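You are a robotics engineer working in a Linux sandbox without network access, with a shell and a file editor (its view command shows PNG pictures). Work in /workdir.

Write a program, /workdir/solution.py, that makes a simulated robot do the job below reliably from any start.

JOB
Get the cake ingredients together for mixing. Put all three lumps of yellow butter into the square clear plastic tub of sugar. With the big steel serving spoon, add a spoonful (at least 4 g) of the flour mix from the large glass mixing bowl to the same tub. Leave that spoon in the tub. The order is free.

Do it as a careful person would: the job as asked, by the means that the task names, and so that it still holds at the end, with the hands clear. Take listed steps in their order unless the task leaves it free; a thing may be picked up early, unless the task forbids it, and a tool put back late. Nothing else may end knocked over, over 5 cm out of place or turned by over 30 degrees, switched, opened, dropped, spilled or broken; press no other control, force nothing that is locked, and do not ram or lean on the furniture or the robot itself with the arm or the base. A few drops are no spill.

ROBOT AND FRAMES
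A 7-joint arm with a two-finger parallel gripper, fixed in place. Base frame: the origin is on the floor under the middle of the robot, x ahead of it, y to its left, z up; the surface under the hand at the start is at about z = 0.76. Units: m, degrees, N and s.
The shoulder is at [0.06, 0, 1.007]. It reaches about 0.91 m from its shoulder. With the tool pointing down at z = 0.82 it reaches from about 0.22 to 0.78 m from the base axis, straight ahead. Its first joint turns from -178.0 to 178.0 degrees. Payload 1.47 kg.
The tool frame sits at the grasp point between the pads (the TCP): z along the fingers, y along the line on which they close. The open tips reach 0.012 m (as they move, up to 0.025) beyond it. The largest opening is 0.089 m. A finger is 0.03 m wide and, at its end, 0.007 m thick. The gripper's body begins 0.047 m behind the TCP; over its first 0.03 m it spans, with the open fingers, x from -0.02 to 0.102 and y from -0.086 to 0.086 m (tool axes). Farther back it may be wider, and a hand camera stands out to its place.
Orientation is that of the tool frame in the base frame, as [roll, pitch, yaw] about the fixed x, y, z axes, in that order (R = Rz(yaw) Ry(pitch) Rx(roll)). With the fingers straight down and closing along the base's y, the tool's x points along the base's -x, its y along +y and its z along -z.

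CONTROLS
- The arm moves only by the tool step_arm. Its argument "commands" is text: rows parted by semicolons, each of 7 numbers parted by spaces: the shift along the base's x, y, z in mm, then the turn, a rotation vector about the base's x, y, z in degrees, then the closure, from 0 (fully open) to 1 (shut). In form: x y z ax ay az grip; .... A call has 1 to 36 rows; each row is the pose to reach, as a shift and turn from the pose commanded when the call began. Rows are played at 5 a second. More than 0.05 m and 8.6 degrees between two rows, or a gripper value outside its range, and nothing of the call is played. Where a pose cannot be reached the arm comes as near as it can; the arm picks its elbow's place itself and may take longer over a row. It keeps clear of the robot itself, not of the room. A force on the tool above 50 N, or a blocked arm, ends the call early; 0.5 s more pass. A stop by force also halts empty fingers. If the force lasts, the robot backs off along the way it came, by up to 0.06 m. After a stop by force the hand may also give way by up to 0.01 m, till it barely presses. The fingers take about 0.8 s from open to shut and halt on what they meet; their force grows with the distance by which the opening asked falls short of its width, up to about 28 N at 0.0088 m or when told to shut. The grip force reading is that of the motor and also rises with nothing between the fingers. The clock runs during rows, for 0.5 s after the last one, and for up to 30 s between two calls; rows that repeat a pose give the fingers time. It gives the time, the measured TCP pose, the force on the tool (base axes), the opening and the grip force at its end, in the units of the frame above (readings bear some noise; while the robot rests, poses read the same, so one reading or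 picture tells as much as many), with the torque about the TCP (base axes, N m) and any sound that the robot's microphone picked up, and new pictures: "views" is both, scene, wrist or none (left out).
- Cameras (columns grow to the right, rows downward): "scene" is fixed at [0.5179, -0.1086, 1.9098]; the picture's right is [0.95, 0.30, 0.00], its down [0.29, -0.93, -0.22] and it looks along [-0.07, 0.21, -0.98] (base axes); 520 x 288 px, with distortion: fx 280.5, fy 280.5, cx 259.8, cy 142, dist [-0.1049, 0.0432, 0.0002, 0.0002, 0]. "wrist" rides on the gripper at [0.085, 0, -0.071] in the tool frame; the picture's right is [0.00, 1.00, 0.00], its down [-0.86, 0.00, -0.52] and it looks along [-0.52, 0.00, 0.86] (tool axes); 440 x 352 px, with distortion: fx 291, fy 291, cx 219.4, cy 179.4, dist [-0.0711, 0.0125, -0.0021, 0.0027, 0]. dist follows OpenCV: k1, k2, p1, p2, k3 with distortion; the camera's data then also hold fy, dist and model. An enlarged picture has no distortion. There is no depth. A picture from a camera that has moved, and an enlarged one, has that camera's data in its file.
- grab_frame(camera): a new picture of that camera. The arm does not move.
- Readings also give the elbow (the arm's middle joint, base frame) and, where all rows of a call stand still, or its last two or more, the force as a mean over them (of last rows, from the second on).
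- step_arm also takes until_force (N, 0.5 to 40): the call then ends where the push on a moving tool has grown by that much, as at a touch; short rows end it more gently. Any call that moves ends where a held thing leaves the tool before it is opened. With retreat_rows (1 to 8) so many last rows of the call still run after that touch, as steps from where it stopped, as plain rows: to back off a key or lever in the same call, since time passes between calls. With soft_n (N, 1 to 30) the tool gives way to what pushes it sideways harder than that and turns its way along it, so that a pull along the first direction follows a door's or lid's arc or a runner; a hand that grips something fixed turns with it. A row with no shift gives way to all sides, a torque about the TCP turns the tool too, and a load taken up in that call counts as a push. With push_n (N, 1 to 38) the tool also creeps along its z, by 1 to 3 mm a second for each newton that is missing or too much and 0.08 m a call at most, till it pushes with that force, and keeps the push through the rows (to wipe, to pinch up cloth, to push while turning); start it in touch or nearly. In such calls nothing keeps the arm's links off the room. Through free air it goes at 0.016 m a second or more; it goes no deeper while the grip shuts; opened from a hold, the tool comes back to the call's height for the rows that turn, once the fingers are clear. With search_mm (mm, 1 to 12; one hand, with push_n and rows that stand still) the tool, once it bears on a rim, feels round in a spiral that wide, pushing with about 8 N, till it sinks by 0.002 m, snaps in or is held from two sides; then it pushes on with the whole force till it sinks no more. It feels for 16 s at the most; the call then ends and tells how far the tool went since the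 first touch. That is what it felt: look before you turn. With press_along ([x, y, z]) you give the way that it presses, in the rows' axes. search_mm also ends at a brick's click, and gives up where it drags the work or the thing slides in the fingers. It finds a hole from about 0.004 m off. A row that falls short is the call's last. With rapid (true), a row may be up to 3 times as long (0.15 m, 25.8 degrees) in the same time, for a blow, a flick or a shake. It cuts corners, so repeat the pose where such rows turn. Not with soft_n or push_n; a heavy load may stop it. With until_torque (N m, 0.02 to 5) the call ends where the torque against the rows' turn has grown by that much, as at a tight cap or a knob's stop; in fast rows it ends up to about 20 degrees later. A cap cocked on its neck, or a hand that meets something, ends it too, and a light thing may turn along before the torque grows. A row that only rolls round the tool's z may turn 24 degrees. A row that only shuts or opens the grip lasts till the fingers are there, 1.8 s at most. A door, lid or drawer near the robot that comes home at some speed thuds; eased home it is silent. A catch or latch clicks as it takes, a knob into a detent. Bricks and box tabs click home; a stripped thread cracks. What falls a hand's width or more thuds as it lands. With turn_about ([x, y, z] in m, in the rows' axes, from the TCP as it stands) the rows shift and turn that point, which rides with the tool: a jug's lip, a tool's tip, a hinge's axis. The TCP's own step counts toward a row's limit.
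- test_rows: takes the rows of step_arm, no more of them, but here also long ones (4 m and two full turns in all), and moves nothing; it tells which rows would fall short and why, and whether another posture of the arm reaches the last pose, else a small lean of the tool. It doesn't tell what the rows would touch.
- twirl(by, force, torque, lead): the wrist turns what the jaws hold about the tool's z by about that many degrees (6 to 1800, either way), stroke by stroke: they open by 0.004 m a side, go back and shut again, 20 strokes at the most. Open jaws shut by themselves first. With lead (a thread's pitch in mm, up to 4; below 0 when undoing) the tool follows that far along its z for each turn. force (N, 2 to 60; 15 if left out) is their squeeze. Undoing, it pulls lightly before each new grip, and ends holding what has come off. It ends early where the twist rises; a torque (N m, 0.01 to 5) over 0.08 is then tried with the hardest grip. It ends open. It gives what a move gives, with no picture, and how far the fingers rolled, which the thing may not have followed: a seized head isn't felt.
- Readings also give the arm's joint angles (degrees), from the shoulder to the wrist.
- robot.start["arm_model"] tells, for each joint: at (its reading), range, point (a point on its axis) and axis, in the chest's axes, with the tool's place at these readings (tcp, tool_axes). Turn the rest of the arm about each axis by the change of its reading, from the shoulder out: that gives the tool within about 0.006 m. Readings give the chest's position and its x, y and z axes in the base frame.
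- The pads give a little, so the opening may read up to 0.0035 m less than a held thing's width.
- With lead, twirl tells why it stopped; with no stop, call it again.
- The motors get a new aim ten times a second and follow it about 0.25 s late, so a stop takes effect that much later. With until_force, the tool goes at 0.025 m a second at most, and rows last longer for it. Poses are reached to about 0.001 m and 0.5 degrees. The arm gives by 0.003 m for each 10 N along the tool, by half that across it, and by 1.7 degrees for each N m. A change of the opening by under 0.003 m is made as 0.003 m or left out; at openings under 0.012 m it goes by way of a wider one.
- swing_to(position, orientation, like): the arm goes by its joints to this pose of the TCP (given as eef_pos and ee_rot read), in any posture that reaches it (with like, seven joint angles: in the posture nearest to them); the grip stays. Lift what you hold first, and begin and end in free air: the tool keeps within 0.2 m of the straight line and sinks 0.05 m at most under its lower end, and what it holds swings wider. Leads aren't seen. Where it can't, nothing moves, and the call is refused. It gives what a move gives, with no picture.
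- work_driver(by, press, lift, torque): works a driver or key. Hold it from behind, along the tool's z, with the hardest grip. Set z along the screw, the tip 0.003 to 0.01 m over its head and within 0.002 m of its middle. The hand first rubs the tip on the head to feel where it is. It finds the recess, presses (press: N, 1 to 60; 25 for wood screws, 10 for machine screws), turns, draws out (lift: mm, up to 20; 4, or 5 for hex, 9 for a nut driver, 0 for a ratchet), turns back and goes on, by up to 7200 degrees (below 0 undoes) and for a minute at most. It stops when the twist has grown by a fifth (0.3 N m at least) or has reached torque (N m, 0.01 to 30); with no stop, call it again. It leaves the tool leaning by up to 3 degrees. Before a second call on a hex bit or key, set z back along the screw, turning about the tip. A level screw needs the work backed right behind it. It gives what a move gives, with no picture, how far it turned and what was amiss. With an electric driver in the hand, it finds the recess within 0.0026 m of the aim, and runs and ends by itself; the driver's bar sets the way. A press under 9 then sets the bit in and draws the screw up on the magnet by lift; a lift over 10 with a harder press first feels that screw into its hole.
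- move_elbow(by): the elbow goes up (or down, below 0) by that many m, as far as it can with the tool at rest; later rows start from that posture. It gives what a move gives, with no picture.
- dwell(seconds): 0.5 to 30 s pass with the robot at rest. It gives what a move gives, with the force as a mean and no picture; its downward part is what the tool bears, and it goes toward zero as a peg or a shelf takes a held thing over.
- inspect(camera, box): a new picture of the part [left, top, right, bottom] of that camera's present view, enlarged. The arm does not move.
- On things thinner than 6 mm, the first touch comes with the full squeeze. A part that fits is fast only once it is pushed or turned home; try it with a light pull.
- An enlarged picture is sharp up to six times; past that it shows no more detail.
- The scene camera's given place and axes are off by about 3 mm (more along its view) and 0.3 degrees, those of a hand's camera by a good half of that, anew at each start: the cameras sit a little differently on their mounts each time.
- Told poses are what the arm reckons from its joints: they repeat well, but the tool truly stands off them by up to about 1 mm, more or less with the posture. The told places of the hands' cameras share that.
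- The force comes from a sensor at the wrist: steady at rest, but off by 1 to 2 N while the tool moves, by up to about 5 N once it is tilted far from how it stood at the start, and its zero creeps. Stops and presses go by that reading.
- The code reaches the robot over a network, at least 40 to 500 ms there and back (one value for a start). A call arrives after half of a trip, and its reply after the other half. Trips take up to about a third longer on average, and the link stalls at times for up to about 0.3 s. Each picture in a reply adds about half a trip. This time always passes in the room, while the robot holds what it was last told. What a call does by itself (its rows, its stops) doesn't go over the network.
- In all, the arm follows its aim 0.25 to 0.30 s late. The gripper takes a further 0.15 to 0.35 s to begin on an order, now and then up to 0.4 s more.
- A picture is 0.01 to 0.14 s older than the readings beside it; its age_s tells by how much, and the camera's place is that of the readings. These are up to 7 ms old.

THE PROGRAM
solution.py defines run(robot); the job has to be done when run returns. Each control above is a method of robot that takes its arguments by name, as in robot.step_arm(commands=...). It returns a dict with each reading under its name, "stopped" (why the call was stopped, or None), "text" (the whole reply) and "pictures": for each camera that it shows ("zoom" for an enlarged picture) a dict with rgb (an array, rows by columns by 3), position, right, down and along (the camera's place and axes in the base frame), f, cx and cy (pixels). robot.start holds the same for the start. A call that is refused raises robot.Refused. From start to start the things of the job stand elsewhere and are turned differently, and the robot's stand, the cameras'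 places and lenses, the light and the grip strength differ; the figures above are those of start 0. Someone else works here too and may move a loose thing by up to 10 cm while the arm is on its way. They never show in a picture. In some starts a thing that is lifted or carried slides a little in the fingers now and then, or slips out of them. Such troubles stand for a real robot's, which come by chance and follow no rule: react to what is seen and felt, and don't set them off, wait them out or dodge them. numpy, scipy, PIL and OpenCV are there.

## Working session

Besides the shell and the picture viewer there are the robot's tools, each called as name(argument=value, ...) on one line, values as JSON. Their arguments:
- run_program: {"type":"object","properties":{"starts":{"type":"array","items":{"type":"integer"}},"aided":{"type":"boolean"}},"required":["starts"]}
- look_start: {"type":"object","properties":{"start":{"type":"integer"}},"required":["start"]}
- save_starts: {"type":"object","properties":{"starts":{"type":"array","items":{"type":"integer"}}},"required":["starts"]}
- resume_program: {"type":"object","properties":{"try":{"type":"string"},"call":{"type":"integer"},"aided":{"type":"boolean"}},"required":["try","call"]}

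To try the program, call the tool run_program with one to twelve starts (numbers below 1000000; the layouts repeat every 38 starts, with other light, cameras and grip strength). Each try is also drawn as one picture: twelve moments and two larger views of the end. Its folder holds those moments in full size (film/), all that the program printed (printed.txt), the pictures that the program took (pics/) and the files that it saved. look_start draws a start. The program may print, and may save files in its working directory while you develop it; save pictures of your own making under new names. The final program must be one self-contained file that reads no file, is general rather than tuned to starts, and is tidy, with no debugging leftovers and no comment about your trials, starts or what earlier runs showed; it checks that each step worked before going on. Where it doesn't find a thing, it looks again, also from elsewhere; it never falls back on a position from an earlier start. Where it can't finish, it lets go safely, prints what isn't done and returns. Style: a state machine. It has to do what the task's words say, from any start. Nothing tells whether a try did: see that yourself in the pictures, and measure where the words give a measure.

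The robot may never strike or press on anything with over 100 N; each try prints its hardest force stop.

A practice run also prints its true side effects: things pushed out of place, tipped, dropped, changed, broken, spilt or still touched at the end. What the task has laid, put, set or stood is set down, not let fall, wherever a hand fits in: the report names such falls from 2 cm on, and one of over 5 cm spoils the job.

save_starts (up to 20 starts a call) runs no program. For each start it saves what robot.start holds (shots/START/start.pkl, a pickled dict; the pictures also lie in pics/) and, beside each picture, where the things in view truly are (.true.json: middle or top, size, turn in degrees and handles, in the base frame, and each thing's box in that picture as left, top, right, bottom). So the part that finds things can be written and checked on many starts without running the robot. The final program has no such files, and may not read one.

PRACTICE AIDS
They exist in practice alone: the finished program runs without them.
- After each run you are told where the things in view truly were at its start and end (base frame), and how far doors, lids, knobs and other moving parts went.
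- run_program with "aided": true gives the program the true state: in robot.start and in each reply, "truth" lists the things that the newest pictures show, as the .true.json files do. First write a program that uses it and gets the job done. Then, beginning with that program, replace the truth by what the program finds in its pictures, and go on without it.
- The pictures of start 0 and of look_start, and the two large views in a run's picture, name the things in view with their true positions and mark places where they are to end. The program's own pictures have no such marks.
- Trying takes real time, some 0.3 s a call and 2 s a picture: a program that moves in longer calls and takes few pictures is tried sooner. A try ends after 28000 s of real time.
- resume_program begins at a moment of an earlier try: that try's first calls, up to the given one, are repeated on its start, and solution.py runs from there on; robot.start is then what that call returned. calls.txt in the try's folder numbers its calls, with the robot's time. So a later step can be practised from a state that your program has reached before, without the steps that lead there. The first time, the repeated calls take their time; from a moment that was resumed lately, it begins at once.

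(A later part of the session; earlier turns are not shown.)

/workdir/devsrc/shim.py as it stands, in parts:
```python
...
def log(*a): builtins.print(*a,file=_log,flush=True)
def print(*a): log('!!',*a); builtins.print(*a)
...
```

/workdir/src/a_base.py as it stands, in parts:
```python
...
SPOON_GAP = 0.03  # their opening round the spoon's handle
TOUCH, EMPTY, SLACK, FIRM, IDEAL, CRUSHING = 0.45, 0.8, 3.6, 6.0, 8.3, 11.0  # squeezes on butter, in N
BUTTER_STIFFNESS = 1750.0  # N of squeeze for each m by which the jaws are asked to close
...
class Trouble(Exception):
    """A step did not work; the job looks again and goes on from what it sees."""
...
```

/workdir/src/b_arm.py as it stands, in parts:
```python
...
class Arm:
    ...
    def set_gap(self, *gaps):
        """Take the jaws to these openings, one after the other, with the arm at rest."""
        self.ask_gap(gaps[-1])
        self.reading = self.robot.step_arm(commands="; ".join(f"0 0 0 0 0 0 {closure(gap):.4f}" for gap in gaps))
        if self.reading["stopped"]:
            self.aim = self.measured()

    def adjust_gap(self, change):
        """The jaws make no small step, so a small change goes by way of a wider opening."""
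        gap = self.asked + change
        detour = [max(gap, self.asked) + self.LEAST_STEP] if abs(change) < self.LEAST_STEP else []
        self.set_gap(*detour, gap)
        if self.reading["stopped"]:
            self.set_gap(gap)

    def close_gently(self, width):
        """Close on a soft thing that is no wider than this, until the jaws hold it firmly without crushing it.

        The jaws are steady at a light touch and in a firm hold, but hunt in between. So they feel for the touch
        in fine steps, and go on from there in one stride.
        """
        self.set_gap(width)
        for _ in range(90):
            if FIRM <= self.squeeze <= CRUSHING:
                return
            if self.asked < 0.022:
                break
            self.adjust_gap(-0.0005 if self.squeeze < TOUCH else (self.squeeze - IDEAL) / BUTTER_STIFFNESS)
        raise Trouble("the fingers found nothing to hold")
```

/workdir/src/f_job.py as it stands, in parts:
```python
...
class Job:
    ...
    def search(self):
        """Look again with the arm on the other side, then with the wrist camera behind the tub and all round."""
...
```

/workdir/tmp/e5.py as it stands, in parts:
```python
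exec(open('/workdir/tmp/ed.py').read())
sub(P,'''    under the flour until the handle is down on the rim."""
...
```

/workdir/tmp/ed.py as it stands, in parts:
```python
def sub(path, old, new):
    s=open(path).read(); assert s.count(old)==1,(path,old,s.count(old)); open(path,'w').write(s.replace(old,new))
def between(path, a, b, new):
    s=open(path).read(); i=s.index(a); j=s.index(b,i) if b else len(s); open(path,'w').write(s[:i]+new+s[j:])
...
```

run_program(starts=[195,162,163,164,165,166,167,168,169,170,171,172], aided=false)

```text
start 195: the program ran to its end; ended at 289 s after 136 calls; force stops 0; side effects: none; picture: runs/038_start195/film.png
truly, at the start (base frame, m): butter piece middle [0.671, 0.375, 0.784], turned -32.0 degrees; clear plastic tub middle [0.531, 0.201, 0.831], turned -45.0 degrees; butter piece middle [0.729, 0.297, 0.789], turned -2.0 degrees; butter piece middle [0.585, 0.583, 0.782], turned 121.0 degrees; steel serving spoon middle [0.752, -0.01, 0.833], turned -173.0 degrees; large glass mixing bowl middle [0.704, -0.017, 0.813], turned -90.0 degrees
truly, at the end (base frame, m): butter piece middle [0.503, 0.201, 0.821], turned 14.0 degrees; clear plastic tub middle [0.532, 0.2, 0.831], turned -45.0 degrees; butter piece middle [0.566, 0.197, 0.801], turned 3.0 degrees; butter piece middle [0.519, 0.207, 0.788], turned 103.0 degrees; steel serving spoon middle [0.53, 0.233, 0.868], turned -89.0 degrees; large glass mixing bowl middle [0.704, -0.017, 0.813], turned -90.0 degrees; salt mill plunger middle [0.768, 0.401, 0.878], slid to -0.0 (shut 0.0, open 0.016); baking powder lid middle [0.844, 0.052, 0.857], turned -105.0 degrees; steel salt mill middle [0.768, 0.401, 0.812], turned -90.0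 degrees
truly, parts that move: salt mill plunger slides from 0 (shut) to 16 (open) mm: -0 at the start, -0 to -0 on the way, -0 at the end
Done: the butter, a spoonful of flour and the spoon are in the tub.

start 162: the program ran to its end; ended at 310 s after 159 calls; force stops 0; side effects: butter broken; picture: runs/038_start162/film.png
truly, at the start (base frame, m): butter piece middle [0.529, 0.471, 0.784], turned 84.0 degrees; clear plastic tub middle [0.492, 0.192, 0.831], turned -125.0 degrees; butter piece middle [0.691, 0.305, 0.789], turned 103.0 degrees; butter piece middle [0.711, 0.5, 0.782], turned -33.0 degrees; steel serving spoon middle [0.752, -0.01, 0.833], turned -173.0 degrees; large glass mixing bowl middle [0.704, -0.017, 0.813], turned -90.0 degrees
truly, at the end (base frame, m): butter piece middle [0.471, 0.188, 0.794], turned 11.0 degrees; clear plastic tub middle [0.493, 0.192, 0.831], turned -126.0 degrees; butter piece middle [0.522, 0.204, 0.795], turned 96.0 degrees; butter piece middle [0.502, 0.155, 0.794], turned 116.0 degrees; steel serving spoon middle [0.498, 0.157, 0.872], turned 100.0 degrees; large glass mixing bowl middle [0.704, -0.017, 0.813], turned -90.0 degrees
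truly, parts that move: salt mill plunger slides from 0 (shut) to 16 (open) mm: -0 at the start, -0 to -0 on the way, -0 at the end
Done: the butter, a spoonful of flour and the spoon are in the tub.

start 163: the program ran to its end; ended at 312 s after 139 calls; force stops 0; side effects: none; picture: runs/038_start163/film.png
truly, at the start (base frame, m): butter piece middle [0.391, 0.332, 0.784], turned 57.0 degrees; clear plastic tub middle [0.598, 0.282, 0.831], turned -103.0 degrees; butter piece middle [0.36, 0.519, 0.789], turned -142.0 degrees; butter piece middle [0.698, 0.501, 0.782], turned 3.0 degrees; steel serving spoon middle [0.702, -0.06, 0.833], turned -173.0 degrees; large glass mixing bowl middle [0.654, -0.067, 0.813], turned -90.0 degrees
truly, at the end (base frame, m): butter piece middle [0.569, 0.306, 0.797], turned 18.0 degrees; clear plastic tub middle [0.597, 0.283, 0.831], turned -103.0 degrees; butter piece middle [0.594, 0.259, 0.798], turned 123.0 degrees; butter piece middle [0.618, 0.308, 0.792], turned -54.0 degrees; steel serving spoon middle [0.62, 0.248, 0.88], turned 123.0 degrees; large glass mixing bowl middle [0.654, -0.067, 0.813], turned -90.0 degrees; salt mill plunger middle [0.718, 0.35, 0.878], slid to -0.0 (shut 0.0, open 0.016); steel salt mill middle [0.718, 0.35, 0.812], turned -90.0 degrees; strawberry middle [0.807, 0.301, 0.797], turned -40.0 degrees; strawberry middle [0.776, 0.26, 0.781], turned 8.0 degrees; strawberry middle [0.78, 0.304, 0.781], turned 33.0 degrees; strawberry middle [0.794, 0.278, 0.784], turned 71.0 degrees; strawberry middle [0.827, 0.275, 0.804], turned 44.0 degrees; strawberry middle [0.797, 0.228, 0.78], turned -134.0 degrees; strawberry middle [0.806, 0.328, 0.78],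 turned -70.0 degrees; strawberry middle [0.814, 0.249, 0.784], turned -62.0 degrees
truly, parts that move: salt mill plunger slides from 0 (shut) to 16 (open) mm: -0 at the start, -0 to -0 on the way, -0 at the end
Done: the butter, a spoonful of flour and the spoon are in the tub.

start 164: the program ran to its end; ended at 364 s after 170 calls; force stops 0; side effects: none; picture: runs/038_start164/film.png
truly, at the start (base frame, m): butter piece middle [0.58, 0.41, 0.784], turned -69.0 degrees; clear plastic tub middle [0.6, 0.102, 0.831], turned 146.0 degrees; butter piece middle [0.351, 0.356, 0.789], turned 1.0 degrees; butter piece middle [0.442, 0.144, 0.782], turned -35.0 degrees; steel serving spoon middle [0.702, -0.11, 0.833], turned -173.0 degrees; large glass mixing bowl middle [0.654, -0.117, 0.813], turned -90.0 degrees
truly, at the end (base frame, m): butter piece middle [0.638, 0.114, 0.816], turned -104.0 degrees; clear plastic tub middle [0.601, 0.102, 0.831], turned 146.0 degrees; butter piece middle [0.595, 0.127, 0.792], turned -46.0 degrees; butter piece middle [0.615, 0.071, 0.793], turned 143.0 degrees; steel serving spoon middle [0.632, 0.11, 0.866], turned -170.0 degrees; large glass mixing bowl middle [0.654, -0.117, 0.813], turned -90.0 degrees; salt mill plunger middle [0.718, 0.3, 0.878], slid to -0.0 (shut 0.0, open 0.016); baking powder lid middle [0.794, -0.048, 0.857], turned -105.0 degrees; steel salt mill middle [0.718, 0.3, 0.812], turned -90.0 degrees; strawberry middle [0.776, 0.21, 0.781], turned 8.0 degrees; strawberry middle [0.797, 0.178, 0.78], turned -134.0 degrees; strawberry middle [0.817, 0.164, 0.788], turned -168.0 degrees; white baking powder tub middle [0.794, -0.048, 0.81], turned -105.0 degrees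; gold butter wrapper middle [0.798, 0.051, 0.788], turned -112.0 degrees; strawberry middle [0.794, 0.228, 0.784], turned 71.0 degrees; strawberry middle [0.814, 0.199, 0.784], turned -62.0 degrees
truly, parts that move: salt mill plunger slides from 0 (shut) to 16 (open) mm: -0 at the start, -0 to -0 on the way, -0 at the end
grip_lump: the lump is not between the fingers
Done: the butter, a spoonful of flour and the spoon are in the tub.

start 165: the program ran to its end; ended at 376 s after 160 calls; force stops 0; side effects: none; picture: runs/038_start165/film.png
truly, at the start (base frame, m): butter piece middle [0.473, 0.265, 0.784], turned 78.0 degrees; clear plastic tub middle [0.588, 0.134, 0.831], turned -11.0 degrees; butter piece middle [0.654, 0.342, 0.789], turned 81.0 degrees; butter piece middle [0.584, 0.249, 0.782], turned -118.0 degrees; steel serving spoon middle [0.702, -0.11, 0.833], turned -173.0 degrees; large glass mixing bowl middle [0.654, -0.117, 0.813], turned -90.0 degrees
truly, at the end (base frame, m): butter piece middle [0.586, 0.135, 0.792], turned 20.0 degrees; clear plastic tub middle [0.588, 0.135, 0.831], turned -11.0 degrees; butter piece middle [0.572, 0.124, 0.82], turned -138.0 degrees; butter piece middle [0.614, 0.149, 0.82], turned -152.0 degrees; steel serving spoon middle [0.61, 0.106, 0.878], turned 125.0 degrees; large glass mixing bowl middle [0.654, -0.117, 0.813], turned -90.0 degrees; salt mill plunger middle [0.718, 0.3, 0.878], slid to -0.0 (shut 0.0, open 0.016); steel salt mill middle [0.718, 0.3, 0.812], turned -90.0 degrees; baking powder lid middle [0.794, -0.048, 0.857], turned -105.0 degrees; strawberry middle [0.776, 0.21, 0.781], turned 8.0 degrees; strawberry middle [0.797, 0.178, 0.78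], turned -134.0 degrees; strawberry middle [0.817, 0.164, 0.788], turned -168.0 degrees; strawberry middle [0.794, 0.228, 0.784], turned 71.0 degrees; strawberry middle [0.807, 0.251, 0.797], turned -40.0 degrees; strawberry middle [0.827, 0.225, 0.804], turned 44.0 degrees; strawberry middle [0.78, 0.254, 0.781], turned 33.0 degrees
truly, parts that move: salt mill plunger slides from 0 (shut) to 16 (open) mm: -0 at the start, -0 to -0 on the way, -0 at the end
Done: the butter, a spoonful of flour and the spoon are in the tub.

start 166: the program ran to its end; ended at 287 s after 139 calls; force stops 0; side effects: none; picture: runs/038_start166/film.png
truly, at the start (base frame, m): butter piece middle [0.438, 0.429, 0.784], turned -94.0 degrees; clear plastic tub middle [0.535, 0.126, 0.831], turned 33.0 degrees; butter piece middle [0.722, 0.387, 0.789], turned -130.0 degrees; butter piece middle [0.753, 0.044, 0.782], turned -70.0 degrees; steel serving spoon middle [0.752, -0.11, 0.833], turned -173.0 degrees; large glass mixing bowl middle [0.704, -0.117, 0.813], turned -90.0 degrees
truly, at the end (base frame, m): butter piece middle [0.538, 0.16, 0.794], turned 117.0 degrees; clear plastic tub middle [0.536, 0.126, 0.831], turned 34.0 degrees; butter piece middle [0.564, 0.119, 0.8], turned -175.0 degrees; butter piece middle [0.511, 0.121, 0.791], turned 43.0 degrees; steel serving spoon middle [0.542, 0.159, 0.869], turned -101.0 degrees; large glass mixing bowl middle [0.704, -0.117, 0.813], turned -90.0 degrees; steel salt mill middle [0.768, 0.3, 0.812], turned -90.0 degrees; baking powder lid middle [0.844, -0.048, 0.857], turned -105.0 degrees
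truly, parts that move: salt mill plunger slides from 0 (shut) to 16 (open) mm: -0 at the start, -0 to -0 on the way, -0 at the end
Done: the butter, a spoonful of flour and the spoon are in the tub.

start 167: the program ran to its end; ended at 313 s after 146 calls; force stops 0; side effects: none; picture: runs/038_start167/film.png
truly, at the start (base frame, m): butter piece middle [0.645, 0.403, 0.784], turned -92.0 degrees; clear plastic tub middle [0.487, 0.063, 0.831], turned 130.0 degrees; butter piece middle [0.612, 0.336, 0.789], turned 28.0 degrees; butter piece middle [0.499, 0.211, 0.782], turned 108.0 degrees; steel serving spoon middle [0.752, -0.11, 0.833], turned -173.0 degrees; large glass mixing bowl middle [0.704, -0.117, 0.813], turned -90.0 degrees
truly, at the end (base frame, m): butter piece middle [0.488, 0.037, 0.806], turned -36.0 degrees; clear plastic tub middle [0.487, 0.063, 0.831], turned 130.0 degrees; butter piece middle [0.461, 0.063, 0.794], turned -7.0 degrees; butter piece middle [0.514, 0.067, 0.8], turned 91.0 degrees; steel serving spoon middle [0.486, 0.03, 0.868], turned 86.0 degrees; large glass mixing bowl middle [0.704, -0.117, 0.813], turned -90.0 degrees
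truly, parts that move: salt mill plunger slides from 0 (shut) to 16 (open) mm: -0 at the start, -0 to -0 on the way, -0 at the end
grip_lump: the lump is not between the fingers
Done: the butter, a spoonful of flour and the spoon are in the tub.

start 168: the program ran to its end; ended at 285 s after 131 calls; force stops 0; side effects: none; picture: runs/038_start168/film.png
truly, at the start (base frame, m): butter piece middle [0.333, 0.212, 0.784], turned 167.0 degrees; clear plastic tub middle [0.427, 0.067, 0.831], turned -105.0 degrees; butter piece middle [0.484, 0.366, 0.789], turned 170.0 degrees; butter piece middle [0.584, 0.472, 0.782], turned 96.0 degrees; steel serving spoon middle [0.702, -0.11, 0.833], turned -173.0 degrees; large glass mixing bowl middle [0.654, -0.117, 0.813], turned -90.0 degrees; salt mill plunger middle [0.718, 0.3, 0.878], slid to -0.0 (shut 0.0, open 0.016)
truly, at the end (base frame, m): butter piece middle [0.438, 0.098, 0.796], turned -130.0 degrees; clear plastic tub middle [0.427, 0.067, 0.831], turned -105.0 degrees; butter piece middle [0.43, 0.042, 0.795], turned 138.0 degrees; butter piece middle [0.398, 0.084, 0.802], turned 29.0 degrees; steel serving spoon middle [0.458, 0.084, 0.873], turned -150.0 degrees; large glass mixing bowl middle [0.654, -0.117, 0.813], turned -90.0 degrees; salt mill plunger middle [0.718, 0.3, 0.878], slid to -0.0 (shut 0.0, open 0.016)
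truly, parts that move: salt mill plunger slides from 0 (shut) to 16 (open) mm: -0 at the start, -0 to -0 on the way, -0 at the end; kitchen scale tare button slides from 0 (shut) to 2 (open) mm: -0 at the start, -0 to -0 on the way, -0 at the end
Done: the butter, a spoonful of flour and the spoon are in the tub.

start 169: the program ran to its end; ended at 283 s after 137 calls; force stops 0; side effects: none; picture: runs/038_start169/film.png
truly, at the start (base frame, m): butter piece middle [0.341, 0.314, 0.784], turned -88.0 degrees; clear plastic tub middle [0.579, 0.17, 0.831], turned -65.0 degrees; butter piece middle [0.553, 0.472, 0.789], turned -165.0 degrees; butter piece middle [0.656, 0.386, 0.782], turned 165.0 degrees; steel serving spoon middle [0.702, -0.06, 0.833], turned -173.0 degrees; large glass mixing bowl middle [0.654, -0.067, 0.813], turned -90.0 degrees
truly, at the end (base frame, m): butter piece middle [0.558, 0.165, 0.8], turned 169.0 degrees; clear plastic tub middle [0.58, 0.17, 0.831], turned -65.0 degrees; butter piece middle [0.611, 0.166, 0.794], turned 71.0 degrees; butter piece middle [0.567, 0.2, 0.81], turned -172.0 degrees; steel serving spoon middle [0.59, 0.203, 0.867], turned -104.0 degrees; large glass mixing bowl middle [0.654, -0.067, 0.813], turned -90.0 degrees; salt mill plunger middle [0.718, 0.35, 0.878], slid to -0.0 (shut 0.0, open 0.016); baking powder lid middle [0.794, 0.002, 0.857], turned -105.0 degrees; steel salt mill middle [0.718, 0.35, 0.812], turned -90.0 degrees; strawberry middle [0.776, 0.26, 0.781], turned 8.0 degrees; strawberry middle [0.797, 0.228, 0.78], turned -134.0 degrees; strawberry middle [0.817, 0.214, 0.788], turned -168.0 degrees; strawberry middle [0.794, 0.278, 0.784],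 turned 71.0 degrees; strawberry middle [0.814, 0.249, 0.784], turned -62.0 degrees; strawberry middle [0.807, 0.301, 0.797], turned -40.0 degrees; strawberry middle [0.827, 0.275, 0.804], turned 44.0 degrees
truly, parts that move: salt mill plunger slides from 0 (shut) to 16 (open) mm: -0 at the start, -0 to -0 on the way, -0 at the end
Done: the butter, a spoonful of flour and the spoon are in the tub.

start 170: the program ran to its end; ended at 388 s after 181 calls; force stops 0; side effects: none; picture: runs/038_start170/film.png
truly, at the start (base frame, m): butter piece middle [0.357, 0.042, 0.784], turned -126.0 degrees; clear plastic tub middle [0.59, 0.122, 0.831], turned -90.0 degrees; butter piece middle [0.424, 0.386, 0.789], turned 132.0 degrees; butter piece middle [0.619, 0.433, 0.782], turned 34.0 degrees; steel serving spoon middle [0.702, -0.11, 0.833], turned -173.0 degrees; large glass mixing bowl middle [0.654, -0.117, 0.813], turned -90.0 degrees
truly, at the end (base frame, m): butter piece middle [0.59, 0.124, 0.794], turned -142.0 degrees; clear plastic tub middle [0.59, 0.122, 0.831], turned -90.0 degrees; butter piece middle [0.616, 0.154, 0.823], turned 98.0 degrees; butter piece middle [0.568, 0.092, 0.813], turned 79.0 degrees; steel serving spoon middle [0.614, 0.101, 0.865], turned 137.0 degrees; large glass mixing bowl middle [0.654, -0.117, 0.813], turned -90.0 degrees; salt mill plunger middle [0.718, 0.3, 0.878], slid to -0.0 (shut 0.0, open 0.016); baking powder lid middle [0.794, -0.048, 0.857], turned -105.0 degrees; steel salt mill middle [0.718, 0.3, 0.812], turned -90.0 degrees; strawberry middle [0.776, 0.21, 0.781], turned 8.0 degrees; strawberry middle [0.797, 0.178, 0.78], turned -134.0 degrees; strawberry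 middle [0.817, 0.164, 0.788], turned -168.0 degrees; strawberry middle [0.794, 0.228, 0.784], turned 71.0 degrees; strawberry middle [0.814, 0.199, 0.784], turned -62.0 degrees; strawberry middle [0.827, 0.225, 0.804], turned 44.0 degrees; strawberry middle [0.807, 0.251, 0.797], turned -40.0 degrees
truly, parts that move: salt mill plunger slides from 0 (shut) to 16 (open) mm: -0 at the start, -0 to -0 on the way, -0 at the end
grip_lump: the held thing slipped
Done: the butter, a spoonful of flour and the spoon are in the tub.

start 171: the program ran to its end; ended at 344 s after 141 calls; force stops 0; side effects: none; picture: runs/038_start171/film.png
truly, at the start (base frame, m): butter piece middle [0.47, 0.259, 0.784], turned -96.0 degrees; clear plastic tub middle [0.44, 0.105, 0.831], turned -158.0 degrees; butter piece middle [0.318, 0.363, 0.789], turned 129.0 degrees; butter piece middle [0.6, 0.091, 0.782], turned 120.0 degrees; steel serving spoon middle [0.702, -0.11, 0.833], turned -173.0 degrees; large glass mixing bowl middle [0.654, -0.117, 0.813], turned -90.0 degrees
truly, at the end (base frame, m): butter piece middle [0.416, 0.094, 0.816], turned 149.0 degrees; clear plastic tub middle [0.441, 0.104, 0.831], turned -158.0 degrees; butter piece middle [0.455, 0.082, 0.799], turned 91.0 degrees; butter piece middle [0.434, 0.125, 0.794], turned 69.0 degrees; steel serving spoon middle [0.425, 0.072, 0.873], turned 63.0 degrees; large glass mixing bowl middle [0.654, -0.117, 0.813], turned -90.0 degrees; salt mill plunger middle [0.718, 0.301, 0.878], slid to -0.0 (shut 0.0, open 0.016)
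truly, parts that move: salt mill plunger slides from 0 (shut) to 16 (open) mm: -0 at the start, -0 to -0 on the way, -0 at the end
Done: the butter, a spoonful of flour and the spoon are in the tub.

start 172: the program ran to its end; ended at 301 s after 153 calls; force stops 0; side effects: none; picture: runs/038_start172/film.png
truly, at the start (base frame, m): butter piece middle [0.283, 0.268, 0.784], turned 93.0 degrees; clear plastic tub middle [0.478, 0.186, 0.831], turned -76.0 degrees; butter piece middle [0.422, 0.44, 0.789], turned 33.0 degrees; butter piece middle [0.65, 0.421, 0.782], turned -106.0 degrees; steel serving spoon middle [0.702, -0.01, 0.833], turned -173.0 degrees; large glass mixing bowl middle [0.654, -0.017, 0.813], turned -90.0 degrees
truly, at the end (base frame, m): butter piece middle [0.451, 0.196, 0.797], turned 77.0 degrees; clear plastic tub middle [0.479, 0.186, 0.831], turned -76.0 degrees; butter piece middle [0.502, 0.163, 0.805], turned -92.0 degrees; butter piece middle [0.507, 0.205, 0.8], turned -162.0 degrees; steel serving spoon middle [0.495, 0.212, 0.865], turned -122.0 degrees; large glass mixing bowl middle [0.654, -0.017, 0.813], turned -90.0 degrees; salt mill plunger middle [0.718, 0.4, 0.878], slid to -0.0 (shut 0.0, open 0.016); baking powder lid middle [0.794, 0.052, 0.857], turned -105.0 degrees; steel salt mill middle [0.718, 0.4, 0.812], turned -90.0 degrees
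truly, parts that move: salt mill plunger slides from 0 (shut) to 16 (open) mm: -0 at the start, -0 to -0 on the way, -0 at the end
Done: the butter, a spoonful of flour and the spoon are in the tub.
```

```bash
cd /workdir && grep -c leant runs/038*/log.txt | grep -v ":0"; python3 - <<'E'
import re
st=None; row=[]
for l in open('runs/038_start162/log.txt'):
    if l.startswith('STATE'):
        if row: print(st,' '.join(row))
        st=l.split()[1]; row=[]
        if st=='size_up_spoon': break
    if '-> (Lump' in l: print(re.sub(r'np.float64|array','',l)[:330])
    if '>>' in l: row.append(l.strip())
    m=re.search(r'^\s+(\d+) step_arm.* F(\[.*?\]) gap (\S+) sq (\S+) ask (\S+) q\[.*?\](.*)',l)
    if m and st in('grip_lump','carry_lump','release_lump'): row.append(f"[{m[1]}:{1000*float(m[5]):.1f}>{1000*float(m[3]):.1f} {m[4]}N{m[6].strip()}]")
E
```

```text
   -> (Lump(centre=([0.53 , 0.471, 0.782]), yaw=(84.36138887917895), half=((0.020407627504134607), (0.019708416841838734), (0.022040237704465376))), Grip(pose=Pose(p=([0.53 , 0.471, 0.794]), heading=(84.36138887917895), lean=(25.0)), entry=Pose(p=([0.53 , 0.471, 0.849]), heading=(84.36138887917895), lean=(25.0)), width=(0.039416
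grip_lump [10:63.4>64.0 0.1N] [11:63.4>64.0 0.0N] [13:46.4>46.8 0.2N] [14:45.9>46.1 0.1N] [15:45.4>46.1 0.0N] [16:44.9>44.8 0.0N] [17:44.4>44.0 0.0N] [18:43.9>44.0 0.0N] [19:43.4>42.8 0.0N] [20:42.9>42.8 0.0N] [21:42.4>42.8 0.1N] [22:41.9>42.0 0.0N] [23:41.4>41.6 0.1N] [24:40.9>40.7 0.1N] [25:40.4>40.7 0.1N] [26:39.9>39.6 0.0N] [27:39.4>39.6 0.2N] [28:38.9>38.8 0.1N] [29:38.4>38.4 0.0N] [30:37.9>37.7 0.1N] [31:37.4>37.7 0.3N] [32:36.9>37.7 0.3N] [33:36.4>36.8 1.6N] [34:32.6>35.1 9.1N] [35:32.6>34.0 6.8N] [36:32.6>34.0 4.0N]
carry_lump [37:32.6>34.0 3.5N] [38:29.4>32.8 11.3N]
release_lump [40:29.4>32.8 11.7N] [41:29.4>32.3 11.1N] [42:43.3>43.5 0.0N] [43:43.3>43.5 0.1N]
   -> (Lump(centre=([0.692, 0.303, 0.789]), yaw=(106.87347848611189), half=((0.01851755925998053), (0.027218739188108514), (0.029396238323157197))), Grip(pose=Pose(p=([0.692, 0.303, 0.793]), heading=(376.8734784861119), lean=(15.0)), entry=Pose(p=([0.692, 0.303, 0.848]), heading=(376.8734784861119), lean=(15.0)), width=(0.037035
grip_lump [53:61.0>61.6 0.1N] [54:61.0>61.6 0.1N] [56:44.0>44.4 0.0N] [57:43.5>43.5 0.1N] [58:43.0>43.5 0.0N] [59:42.5>42.4 0.0N] [60:42.0>41.6 0.0N] [61:41.5>41.2 0.1N] [62:41.0>41.6 0.0N] [63:40.5>40.5 0.1N] [64:40.0>40.5 0.0N] [65:39.5>39.6 0.0N] [66:39.0>38.8 0.1N] [67:38.5>38.8 0.0N] [68:38.0>37.7 0.1N] [69:37.5>37.7 0.1N] [70:37.0>37.2 0.5N] [71:32.6>34.9 8.6N] [72:32.6>34.9 8.8N] [73:32.6>34.9 8.4N]
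carry_lump [74:32.6>34.9 9.0N]
release_lump [76:32.6>34.9 8.9N] [77:32.6>34.9 8.6N] [78:45.9>46.1 0.0N] [79:45.9>46.1 0.1N]
   -> (Lump(centre=([0.711, 0.498, 0.783]), yaw=(-39.330323733927266), half=((0.02109915322984583), (0.019100644316970013), (0.022787085488233497))), Grip(pose=Pose(p=([0.711, 0.498, 0.794]), heading=(35.669676266072734), lean=(45.0)), entry=Pose(p=([0.711, 0.498, 0.849]), heading=(35.669676266072734), lean=(45.0)), width=(0.043
grip_lump [89:67.6>67.6 0.0N] [90:67.6>67.6 0.0N] [92:50.6>50.8 0.1N] [93:50.1>49.6 0.0N] [94:49.6>50.0 0.0N] [95:49.1>48.9 0.0N] [96:48.6>48.9 0.1N] [97:48.1>48.0 0.0N] [98:47.6>48.0 0.1N] [99:47.1>46.8 0.1N] [100:46.6>46.8 0.0N] [101:46.1>46.1 0.0N] [102:45.6>46.1 0.0N] [103:45.1>44.8 0.1N] [104:44.6>44.8 0.0N] [105:44.1>43.5 0.0N] [106:43.6>44.0 0.0N] [107:43.1>43.3 0.2N] [108:42.6>43.3 0.2N] [109:42.1>42.8 0.8N] [110:37.8>40.0 4.7N] [111:35.8>39.2 11.7N] [112:37.7>35.6 18.5N] [113:43.5>43.3 0.1N] [114:43.0>43.5 0.1N] [115:42.5>42.4 0.0N] [116:42.0>41.6 0.1N] [117:41.5>41.6 0.0N] [118:41.0>40.7 0.1N] [119:40.5>40.7 0.0N] [120:40.0>40.0 0.1N] [121:39.5>40.0 0.9N] [122:35.3>37.2 5.0N] [123:33.4>36.4 10.3N] [124:33.4>35.1 5.5N] [125:33.4>35.1 5.5N]
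carry_lump [126:33.4>34.9 4.5N]
release_lump [128:33.4>34.9 4.5N] [129:33.4>34.9 4.5N] [130:45.9>46.3 0.1N] [131:45.9>46.3 0.1N]
```

```bash
cd /workdir && cat > tmp/t_sq.py <<'E'
import re,glob,numpy as np
seqs=[]
for f in sorted(glob.glob('runs/02[89]*/log.txt')+glob.glob('runs/03*/log.txt')):
    st=None; row=[]
    for l in open(f):
        if l.startswith('STATE'):
            st=l.split()[1]
            if st in('size_up_lump','recover','survey') and row: seqs.append((f[5:17],row)); row=[]
        m=re.search(r'^\s+(\d+) step_arm t(\S+) p(\[.*?\]).* gap (\S+) sq (\S+) ask (\S+) q\[.*?\](.*)',l)
        if m and st in('grip_lump','carry_lump','release_lump'): row.append((round(1000*float(m[6]),1),round(1000*float(m[4]),1),float(m[5]),m[3],m[7].strip()))
first=[];multi=[];peak=[]
for name,row in seqs:
    i=next((k for k,r in enumerate(row) if r[2]>=0.45 and k>2),None)
    if i is None: continue
    j=next((k for k in range(i,len(row)) if row[k][3]!=row[i][3] and abs(eval(row[k][3])[2]-eval(row[i][3])[2])>0.003),len(row))
    clo=row[i:j]; rest=[r for r in row[j:] if r[2]>0.3]
    if len(clo)>1: first.append((clo[0][2],clo[0][0]-clo[1][0],clo[1][2]))
    peak.append(max(r[2] for r in row))
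    if len(clo)>2 or any(r[0]!=clo[-1][0] for r in rest): print(name,' '.join(f"{r[0]}>{r[1]}:{r[2]}" for r in clo),'|',' '.join(f"{r[0]}>{r[1]}:{r[2]}" for r in rest))
a=np.array(first); print(len(a),'first stride result',np.percentile(a[:,2],[0,1,5,25,50,75,95,99,100])); print('peak',np.sort(peak)[-14:])
E
python3 tmp/t_sq.py
```

```text
028_start107 36.2>36.0:0.7 32.0>34.4:7.4 | 32.1>34.4:7.3 32.1>34.0:5.7 32.1>34.0:6.0 32.1>34.0:6.3 32.1>34.0:6.0
028_start107 36.2>36.8:0.7 32.0>34.8:9.5 | 32.1>34.8:9.4 32.1>34.8:9.4 32.1>34.8:8.6 32.1>34.8:8.6
028_start108 37.7>37.7:1.2 33.9>35.7:5.9 | 33.8>35.7:6.4 33.8>35.7:6.8 33.8>35.7:6.7 33.8>35.7:6.5 33.8>35.7:6.6
028_start108 36.4>36.4:1.0 32.4>34.7:8.2 | 32.3>34.7:8.2 32.3>34.7:8.5 32.3>34.7:7.7 32.3>34.7:8.1 32.3>34.7:7.8
028_start109 53.3>53.2:0.8 49.1>50.8:4.4 45.9>49.6:10.0 | 45.9>49.6:10.0 45.9>49.6:9.6 45.9>49.6:10.0 45.9>49.6:9.4 45.9>49.6:9.6
028_start109 45.8>45.6:0.5 41.5>42.0:0.1 41.0>41.6:0.0 40.5>41.2:1.0 36.5>39.6:7.1 | 36.6>39.6:6.1 36.6>39.6:6.1 36.6>39.6:6.7 36.6>39.6:6.5 36.6>39.6:6.5
028_start111 41.3>41.6:0.6 37.1>39.9:6.8 | 37.0>39.9:6.5
028_start112 53.6>53.6:0.9 49.5>51.2:6.2 | 49.6>51.2:5.9 49.6>51.2:5.9 49.6>51.2:4.9 49.6>51.2:6.2 49.6>51.2:5.7
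028_start112 40.3>40.7:0.7 36.2>38.8:6.4 | 36.1>38.8:6.8 36.1>38.8:6.6 36.1>38.8:6.0 36.1>38.8:5.7 36.1>38.8:6.0
028_start114 55.2>55.2:0.5 50.9>52.4:2.4 47.7>50.8:8.0 | 47.8>50.8:8.5 47.8>50.8:8.5 47.8>50.8:8.2 47.8>50.8:8.5 47.8>50.8:8.0
028_start115 34.2>34.3:1.6 30.6>33.1:6.2 | 30.5>33.1:6.0 30.5>33.1:6.3 30.5>33.1:6.2 30.5>33.1:6.7 30.5>33.1:6.3
028_start116 39.7>39.6:0.5 35.4>36.3:4.2 32.2>35.2:12.3 35.4>36.7:4.0 32.2>34.3:8.2 | 32.2>34.1:7.9 32.2>34.1:7.4 32.2>34.1:8.1 32.2>34.1:7.3 32.2>34.1:7.2
029_start107 52.5>52.4:1.2 48.6>50.8:4.0 45.4>49.2:11.7 48.6>50.8:4.1 45.4>49.2:11.8 48.6>50.8:4.7 45.4>49.2:11.6 48.6>50.8:5.2 | 48.6>50.8:4.1 48.6>50.8:4.6
029_start113 41.6>42.1:1.3 37.8>40.3:5.8 | 37.7>40.3:5.6 37.7>40.3:5.6 37.7>40.3:5.9 37.7>40.3:5.6 37.7>40.3:5.8
030_start117 37.1>36.7:1.3 33.1>35.6:5.8 31.6>35.3:8.3 | 31.6>35.3:8.6 31.6>35.3:8.4 31.6>34.4:7.3 31.6>34.4:8.0 31.6>34.4:7.5
030_start117 45.8>45.5:0.8 41.5>41.6:0.4 41.0>40.9:1.0 36.8>39.2:5.4 35.2>38.9:7.6 | 35.2>38.9:8.4 35.2>38.9:8.2
030_start117 38.8>41.6:4.7 36.7>40.9:7.4 | 36.8>40.9:7.8 36.8>40.9:7.6 36.8>40.9:8.2 36.8>40.9:7.4 36.8>40.9:8.3
030_start118 40.5>40.9:1.3 36.5>39.1:4.8 34.5>38.3:8.8 | 34.5>38.3:8.8 34.5>38.3:8.1 34.5>38.3:8.7 34.5>38.3:8.4 34.5>38.3:7.8
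030_start118 41.8>42.0:0.9 37.6>40.3:5.4 35.9>40.0:7.0 | 36.0>38.3:4.9 36.0>38.3:4.9 36.0>38.3:4.9 36.0>38.3:4.2 36.0>38.3:4.7
030_start119 53.2>53.6:0.7 48.9>50.8:7.2 | 48.8>50.8:7.3 48.8>50.8:7.1 48.8>50.8:7.5 48.8>50.8:7.9 48.8>50.8:7.1
030_start119 40.4>40.9:0.6 36.0>38.3:6.5 | 36.1>38.3:6.6 36.1>38.3:5.7 36.1>38.0:6.0 36.1>38.0:5.1 36.1>38.0:5.7
030_start121 37.8>37.8:0.6 33.4>35.5:6.1 | 33.5>35.5:6.6 33.5>35.5:6.2 33.5>35.5:5.8 33.5>35.5:5.9 33.5>35.5:6.4
030_start121 41.0>40.6:0.7 36.6>38.7:6.4 | 36.7>38.7:6.7 36.7>38.7:6.6 36.7>38.4:5.2 36.7>37.8:4.2 36.7>37.8:4.3
030_start122 54.9>54.7:0.8 50.6>52.4:4.9 48.6>51.7:8.0 | 48.7>51.1:9.3 48.7>51.1:9.6 48.7>51.1:9.9 48.7>51.1:9.0 48.7>51.1:8.8
030_start123 41.0>40.6:0.7 36.7>44.2:1.3 32.7>35.8:8.2 | 32.7>35.8:8.5 32.7>35.8:8.0 32.7>35.8:7.8 32.7>35.8:7.6 32.7>35.8:8.6
030_start124 41.4>41.2:0.5 36.9>39.1:5.8 35.5>38.0:13.9 38.7>39.5:2.3 35.2>38.0:8.9 | 35.3>38.0:9.2 35.3>38.0:9.3 35.3>38.4:7.6 35.3>38.4:7.8 35.3>37.6:6.0
030_start125 35.5>36.0:2.0 31.9>34.1:8.5 | 32.0>34.1:8.3 32.0>34.1:8.1 32.0>34.1:8.2 32.0>34.1:8.1 32.0>34.1:7.6
030_start125 35.0>35.5:1.3 31.0>34.1:6.9 | 31.1>34.1:7.1 31.1>34.1:6.8 31.1>33.1:5.0 31.1>33.1:4.7 31.1>33.1:5.2
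030_start126 36.8>37.3:1.3 32.8>35.7:7.7 | 32.9>35.7:7.7 32.9>35.7:7.0 32.9>35.7:7.4 32.9>35.7:8.0 32.9>35.7:7.3
030_start126 42.9>42.3:0.5 38.4>40.5:4.3 36.2>39.6:10.2 | 36.1>38.9:8.5 36.1>38.9:8.7 36.1>38.9:8.4 36.1>38.9:8.7 36.1>38.9:9.3
030_start127 40.1>40.3:1.3 36.1>38.9:5.0 34.2>37.9:8.5 | 34.2>37.9:8.4 34.2>37.9:8.0 34.2>37.9:8.1 34.2>37.9:7.8 34.2>37.9:7.5
030_start128 35.0>35.2:1.5 31.1>34.0:6.1 | 31.2>34.0:6.0 31.2>34.0:6.4 31.2>34.0:5.3 31.2>34.0:5.6 31.2>34.0:5.1
030_start128 55.0>55.3:0.6 50.6>52.4:2.8 47.5>50.8:8.6 | 47.5>50.8:8.8 47.5>50.8:8.6 47.5>50.8:8.9 47.5>50.8:8.7 47.5>50.8:8.4
032_start129 56.1>55.9:0.8 51.9>52.9:1.6 48.0>50.3:7.0 | 48.0>50.3:6.5 48.0>50.3:6.9 48.0>50.0:5.3 48.0>50.0:6.2 48.0>50.0:5.9
032_start131 36.7>36.5:1.0 32.5>34.8:5.5 30.9>33.9:8.7 | 30.9>33.9:8.5 30.9>33.9:9.0 30.9>33.9:9.2 30.9>33.9:8.6 30.9>33.9:9.1
032_start131 39.4>39.1:0.9 35.1>37.7:7.6 | 35.2>37.1:7.1 35.2>37.1:6.7 35.2>36.8:5.5 35.2>36.8:5.8 35.2>36.8:5.9
032_start132 37.3>37.2:0.5 32.8>35.2:7.0 | 32.9>35.2:6.6 32.9>35.2:6.6 32.9>35.2:6.7 32.9>35.2:6.8 32.9>35.2:6.5
032_start132 36.9>36.7:0.9 32.6>34.8:7.1 | 32.7>34.8:6.7 32.7>34.8:7.1 32.7>34.8:6.3 32.7>34.8:7.5 32.7>34.8:6.8
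032_start134 37.0>36.7:0.5 32.5>35.4:4.5 30.4>34.3:8.9 | 30.4>34.3:9.3 30.4>34.3:9.0 30.4>34.3:8.8 30.4>34.3:8.4 30.4>33.7:7.3
032_start134 39.4>40.1:1.2 35.4>38.1:6.0 | 35.3>38.1:5.9 35.3>38.1:6.1 35.3>38.1:5.4 35.3>38.1:5.8 35.3>38.1:5.9
032_start134 41.0>41.1:0.8 36.8>39.4:4.5 34.6>38.8:8.7 | 34.5>38.8:8.4 34.5>38.8:8.7 34.5>38.8:8.0 34.5>38.8:7.8 34.5>38.8:8.2
032_start135 38.7>38.4:0.6 34.3>35.5:2.3 30.8>34.6:7.3 | 30.8>34.6:7.1 30.8>34.6:7.4 30.8>34.6:7.7 30.8>34.6:7.2 30.8>34.6:7.4
032_start136 39.8>40.1:0.5 35.4>37.9:7.2 | 35.3>37.9:7.7 35.3>37.9:7.1 35.3>37.9:7.1 35.3>37.9:7.0 35.3>37.9:6.9
032_start137 40.6>40.8:1.1 36.5>39.3:6.6 | 36.4>39.3:7.3 36.4>39.3:6.8 36.4>39.3:6.9 36.4>38.7:6.3 36.4>38.7:6.0
032_start137 38.9>39.3:1.8 35.1>37.7:7.4 | 35.2>37.7:7.5 35.2>37.7:7.5 35.2>37.7:6.8 35.2>37.7:6.8 35.2>37.7:6.7
032_start138 38.8>39.4:0.9 34.6>37.1:9.6 | 34.5>37.1:10.0 34.5>37.1:9.6 34.5>37.1:9.8 34.5>37.1:9.6 34.5>37.1:9.6
033_start134 35.6>36.0:1.4 31.7>34.7:5.4 30.0>34.3:9.1 | 30.0>34.3:8.9 30.0>34.3:9.2 30.0>34.3:9.4 30.0>34.3:9.4 30.0>34.3:9.1
033_start134 39.2>39.1:1.0 35.0>38.1:5.5 33.4>37.7:7.6 | 33.4>37.7:7.2 33.4>37.7:7.2 33.4>37.7:7.5 33.4>37.7:7.6 33.4>37.7:7.7
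033_start134 40.2>40.8:1.2 36.2>39.4:5.5 34.6>39.1:7.6 | 34.5>39.1:7.6 34.5>39.1:7.5 34.5>38.4:6.0 34.5>38.4:6.8 34.5>38.4:6.4
033_start141 37.6>37.1:0.6 33.2>35.3:5.8 31.8>35.3:5.5 31.8>34.9:8.1 | 31.8>34.9:8.6 31.8>34.9:8.0 31.8>33.5:4.6 31.8>33.5:4.4 31.8>33.5:4.3
033_start143 37.2>37.3:0.7 32.8>35.2:6.8 | 32.9>35.2:7.2 32.9>35.2:7.8 32.9>35.2:7.8 32.9>35.2:7.6 32.9>35.2:7.1
033_start146 41.1>41.3:0.8 36.8>39.7:9.1 | 36.9>39.7:8.4 36.9>39.7:8.5
033_start146 39.5>40.0:1.3 35.5>38.1:9.8 | 35.4>38.1:10.1 35.4>38.1:9.3 35.4>38.1:9.6 35.4>38.1:8.9 35.4>38.1:9.8
033_start147 53.1>53.0:0.6 48.7>50.7:6.8 | 48.8>50.7:6.3 48.8>50.3:5.1 48.8>49.5:4.1
033_start147 36.1>36.3:1.6 32.3>34.7:7.6 | 32.2>34.7:7.6 32.2>34.7:7.5 32.2>33.9:6.0 32.2>34.3:6.6 32.2>34.3:6.7
033_start148 36.1>36.4:1.6 32.3>34.7:6.6 | 32.2>34.7:6.4 32.2>34.7:6.3 32.2>34.7:7.1 32.2>34.7:6.7 32.2>34.7:6.5
033_start148 43.6>43.0:0.5 39.2>39.2:0.2 38.7>38.5:0.1 38.2>38.5:0.0 37.7>38.1:0.8 33.4>36.0:5.8 32.0>35.7:7.7 | 32.0>35.7:8.0 32.0>35.7:7.1 32.0>35.7:7.6 32.0>35.7:7.6 32.0>35.7:8.0
033_start149 40.1>40.0:0.8 35.8>38.3:5.3 34.1>38.1:8.6 | 34.1>38.1:8.5 34.1>38.1:8.8 34.1>38.1:8.4 34.1>38.1:8.4 34.1>38.1:9.0
033_start149 41.6>41.6:0.7 37.2>39.7:5.0 35.3>39.2:8.8 | 35.3>39.2:8.5 35.3>39.2:8.4 35.3>38.9:8.0 35.3>38.9:8.2 35.3>38.9:7.4
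035_start153 37.2>36.6:0.5 32.8>35.2:5.2 31.0>34.4:8.4 31.0>34.4:8.5 | 31.0>33.7:6.2 31.0>33.7:5.8 31.0>33.7:5.9 31.0>33.7:5.7 31.0>33.7:5.5
035_start153 39.7>40.0:0.5 35.2>38.1:6.0 | 35.3>38.1:6.0 35.3>38.1:6.1 35.3>38.1:6.2 35.3>38.1:6.0 35.3>38.1:6.0
035_start157 40.4>40.9:0.9 36.2>38.4:8.5 | 36.1>38.4:8.7 36.1>38.4:8.7 36.1>38.4:8.2 36.1>38.4:9.0 36.1>38.4:8.5
035_start157 52.3>52.1:0.6 47.9>49.6:5.5 46.3>49.2:9.1 | 46.4>49.2:8.1 46.4>49.2:8.4 46.4>49.2:8.7 46.4>49.2:8.8 46.4>49.2:9.2
038_start162 36.4>36.8:1.6 32.6>35.1:9.1 | 32.6>34.0:6.8 32.6>34.0:4.0 32.6>34.0:3.5 29.4>32.8:11.3 29.4>32.8:11.7 29.4>32.3:11.1
038_start162 42.1>42.8:0.8 37.8>40.0:4.7 35.8>39.2:11.7 37.7>35.6:18.5 43.5>43.3:0.1 43.0>43.5:0.1 42.5>42.4:0.0 42.0>41.6:0.1 41.5>41.6:0.0 41.0>40.7:0.1 40.5>40.7:0.0 40.0>40.0:0.1 39.5>40.0:0.9 35.3>37.2:5.0 33.4>36.4:10.3 | 33.4>35.1:5.5 33.4>35.1:5.5 33.4>34.9:4.5 33.4>34.9:4.5 33.4>34.9:4.5
038_start164 35.8>36.3:1.3 31.8>34.8:7.5 | 31.9>34.8:7.3 31.9>34.8:7.4 31.9>34.8:7.7 31.9>34.8:7.6 31.9>34.8:7.5
038_start164 41.4>41.1:0.6 37.0>39.3:6.5 | 36.9>39.3:5.8 36.9>39.3:6.0 36.9>39.3:5.7 36.9>39.3:6.3 36.9>39.3:5.8
038_start166 52.2>52.8:1.5 52.2>52.4:1.2 48.2>50.4:9.3 | 48.1>50.4:8.8 48.1>50.4:8.7 48.1>50.4:9.2 48.1>50.4:9.3 48.1>50.4:8.8
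038_start166 36.9>37.2:1.1 32.8>34.8:7.0 | 32.9>34.8:6.9 32.9>34.8:7.1 32.9>34.8:7.2 32.9>34.8:6.9 32.9>34.8:7.1
038_start167 55.4>55.1:0.7 51.0>52.9:3.2 48.1>51.6:6.5 | 48.1>51.6:7.2 48.1>51.6:6.9 48.1>51.6:7.4 48.1>51.6:7.1 48.1>51.6:7.0
038_start167 40.7>40.8:0.8 36.4>39.2:5.6 34.8>38.9:7.5 | 34.8>38.9:6.7 34.8>38.9:7.2 34.8>38.9:7.4 34.8>38.9:7.1 34.8>38.9:7.2
038_start167 37.8>37.5:0.8 33.5>35.9:4.1 31.1>35.1:7.9 | 31.1>35.1:8.1 31.1>35.1:8.0 31.1>34.8:7.0 31.1>34.8:6.2 31.1>34.0:5.4
038_start170 36.2>36.5:1.1 32.0>34.8:7.1 | 32.1>34.8:7.4 32.1>34.8:7.5 32.1>34.8:7.0 32.1>34.8:7.1 32.1>34.8:7.4
038_start170 35.8>36.7:1.1 35.8>36.5:0.9 31.6>34.8:7.2 | 31.6>34.8:7.8 31.6>34.8:7.5 31.6>34.8:6.7 31.6>34.5:7.0 31.6>34.5:7.1
038_start170 36.6>36.7:1.0 32.4>35.2:5.9 31.1>34.8:8.7 | 31.1>34.8:9.2
038_start170 35.6>36.0:1.5 31.7>34.8:4.9 29.8>34.5:8.0 | 29.7>34.5:8.4 29.7>34.5:8.0 29.7>33.5:6.9 29.7>33.5:7.2 29.7>33.5:7.1
038_start171 41.5>41.6:0.6 37.1>39.6:4.9 35.1>38.8:7.7 | 35.2>38.8:8.3 35.2>38.8:8.9 35.2>38.8:8.2 35.2>38.8:8.7 35.2>38.8:8.3
038_start171 36.9>36.8:0.5 32.5>34.8:5.6 30.9>34.4:9.2 | 30.9>34.4:8.7 30.9>34.4:9.0 30.9>34.4:8.7 30.9>34.4:8.9 30.9>34.4:8.7
038_start171 37.8>38.0:0.6 33.4>36.0:5.1 31.6>35.6:8.7 | 31.6>35.6:9.3 31.6>35.6:9.0 31.6>35.6:8.4 31.6>35.6:9.2 31.6>35.6:9.3
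038_start172 41.5>42.0:0.5 37.1>40.0:7.9 | 37.0>40.0:8.1 37.0>40.0:8.4 37.0>40.0:8.7 37.0>39.2:6.7 37.0>39.2:7.7
038_start195 40.6>40.7:0.5 36.2>38.8:6.6 | 36.1>38.8:7.1 36.1>38.8:6.4 36.1>38.8:6.7 36.1>38.8:6.5 36.1>38.8:6.6
038_start195 53.5>53.6:1.0 49.3>51.3:5.0 47.4>50.5:7.9 | 47.4>50.5:8.3 47.4>50.5:8.2 47.4>50.5:8.3 47.4>50.5:7.7 47.4>50.5:7.6
200 first stride result [ 0.1    0.199  2.78   5.9    6.8    7.6    9.205 10.201 10.4  ]
peak [10.  10.  10.1 10.2 10.2 10.3 10.6 10.7 11.4 11.7 11.8 12.3 13.9 18.5]
```

```bash
cd /workdir && sed -n '/^  11[0-3] step/p' runs/038_start162/log.txt | cut -c1-150; cat > tmp/t_sq2.py <<'E'
exec(open('tmp/t_sq.py').read().split('first=[]')[0])
D=[]
for name,row in seqs:
    for k in range(3,len(row)-1):
        if row[k][2]>=0.45 and row[k-1][2]<0.45 and 3<row[k][0]-row[k+1][0]<5.2 and row[k][2]<2.5:
            D.append((row[k][1],row[k][2],row[k-1][2],row[k][0]-row[k+1][0],row[k+1][2],row[k+1][1]-row[k+1][0],row[k][1]-row[k][0]))
D=np.array(D); print(len(D))
for lo,hi in((30,38.5),(38.5,44),(44,50),(50,60)):
    m=(D[:,0]>=lo)&(D[:,0]<hi); print(lo,hi,m.sum(),np.percentile(D[m,4],[0,5,25,50,75,95,100]).round(1) if m.any() else '')
for lo,hi in((0.45,0.55),(0.55,0.75),(0.75,1.05),(1.05,2.5)):
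    m=(D[:,1]>=lo)&(D[:,1]<hi)&(D[:,0]<48); print('touch',lo,hi,m.sum(),np.percentile(D[m,4],[0,5,25,50,75,95,100]).round(1))
E
python3 tmp/t_sq2.py; grep -l "broken" -r runs/*/printed.txt 2>/dev/null | head -3
```

```text
  110 step_arm t202.6 p[0.7114, 0.4986, 0.7952] rot[-179.9, -45.3, 35.6] F[0.0, -0.5, 2.6] gap 0.04 sq 4.7 ask 0.0378 q[39, 64, -2, 68, -2, 2, 5] 
  111 step_arm t204.7 p[0.7109, 0.4984, 0.7948] rot[-179.5, -45.3, 35.3] F[0.4, 0.3, 2.6] gap 0.0392 sq 11.7 ask 0.0358 q[38, 64, -2, 69, -2, 2, 5] 
  112 step_arm t206.4 p[0.7113, 0.4987, 0.7954] rot[-179.9, -45.2, 35.6] F[0.8, 0.6, 3.1] gap 0.0356 sq 18.5 ask 0.0377 q[39, 64, -2, 68, -2, 3, 5] 
  113 step_arm t207.4 p[0.7108, 0.4984, 0.7934] rot[-179.9, -45.2, 35.7] F[0.3, -0.3, -0.3] gap 0.0433 sq 0.1 ask 0.0435 q[39, 64, -2, 68, -2, 2, 5] 
200
30 38.5 109 [ 2.3  5.3  6.5  7.1  7.8  9.5 10.4]
38.5 44 64 [0.2 4.3 5.5 6.4 7.4 9.1 9.8]
44 50 5 [0.1 0.2 0.4 6.2 6.5 6.9 7. ]
50 60 22 [1.6 2.4 4.5 5.6 6.5 7.3 7.4]
touch 0.45 0.55 38 [0.1 3.6 6.  7.1 8.1 9.1 9.8]
touch 0.55 0.75 43 [1.3 4.9 6.2 6.8 7.3 9.4 9.5]
touch 0.75 1.05 47 [ 0.4  4.6  5.8  7.   8.1 10.  10.4]
touch 1.05 2.5 50 [4.8 5.2 6.2 6.9 7.6 9.  9.8]
```

```bash
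cd /workdir && python3 - <<'E'
exec(open('tmp/ed.py').read())
between(B,'    def adjust_gap(self, change):',None,'''    def close_gently(self, width):
        """Close on a soft thing that is no wider than this, until the jaws hold it firmly without crushing it.

        The jaws make no small step, and they hunt between a light touch and a firm hold. So each new opening is
        reached in one stride from where they stand clear: finely spaced ones up to the touch, then the hold.
        """
        self.set_gap(width)
        clear = width + self.LEAST_STEP
        for _ in range(90):
            if FIRM <= self.squeeze <= CRUSHING:
                return
            if self.asked < 0.022:
                break
            if self.squeeze < TOUCH:
                clear, gap = self.asked + self.LEAST_STEP, self.asked - 0.0005
            else:
                gap = self.asked - (IDEAL - self.squeeze) / BUTTER_STIFFNESS
            self.set_gap(clear, gap)
            if self.reading["stopped"]:
                self.set_gap(gap)
        raise Trouble("the fingers found nothing to hold")


''')
sub(A,"0.45, 0.8, 3.6, 6.0, 8.3, 11.0","0.45, 0.8, 3.6, 5.2, 8.8, 12.5")
E
grep -n "adjust_gap" src/*.py; grep -h "step_arm.*stopped\|step_arm.*ask.*\] [a-z]" runs/03[0-8]*/log.txt | sed 's/.*\] //' | sed 's/[0-9.]\+/N/g' | sort | uniq -c; tail -5 src/b_arm.py; head -3 src/c_view.py; ./build.sh devsrc/shim.py
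```

```text
     30 stopped in row N: the force on the tool changed by as much as was asked
     14 stopped in row N: the held thing left the tool
            if self.reading["stopped"]:
                self.set_gap(gap)
        raise Trouble("the fingers found nothing to hold")


# ---------------------------------------------------------------- seeing


1624 solution.py
```

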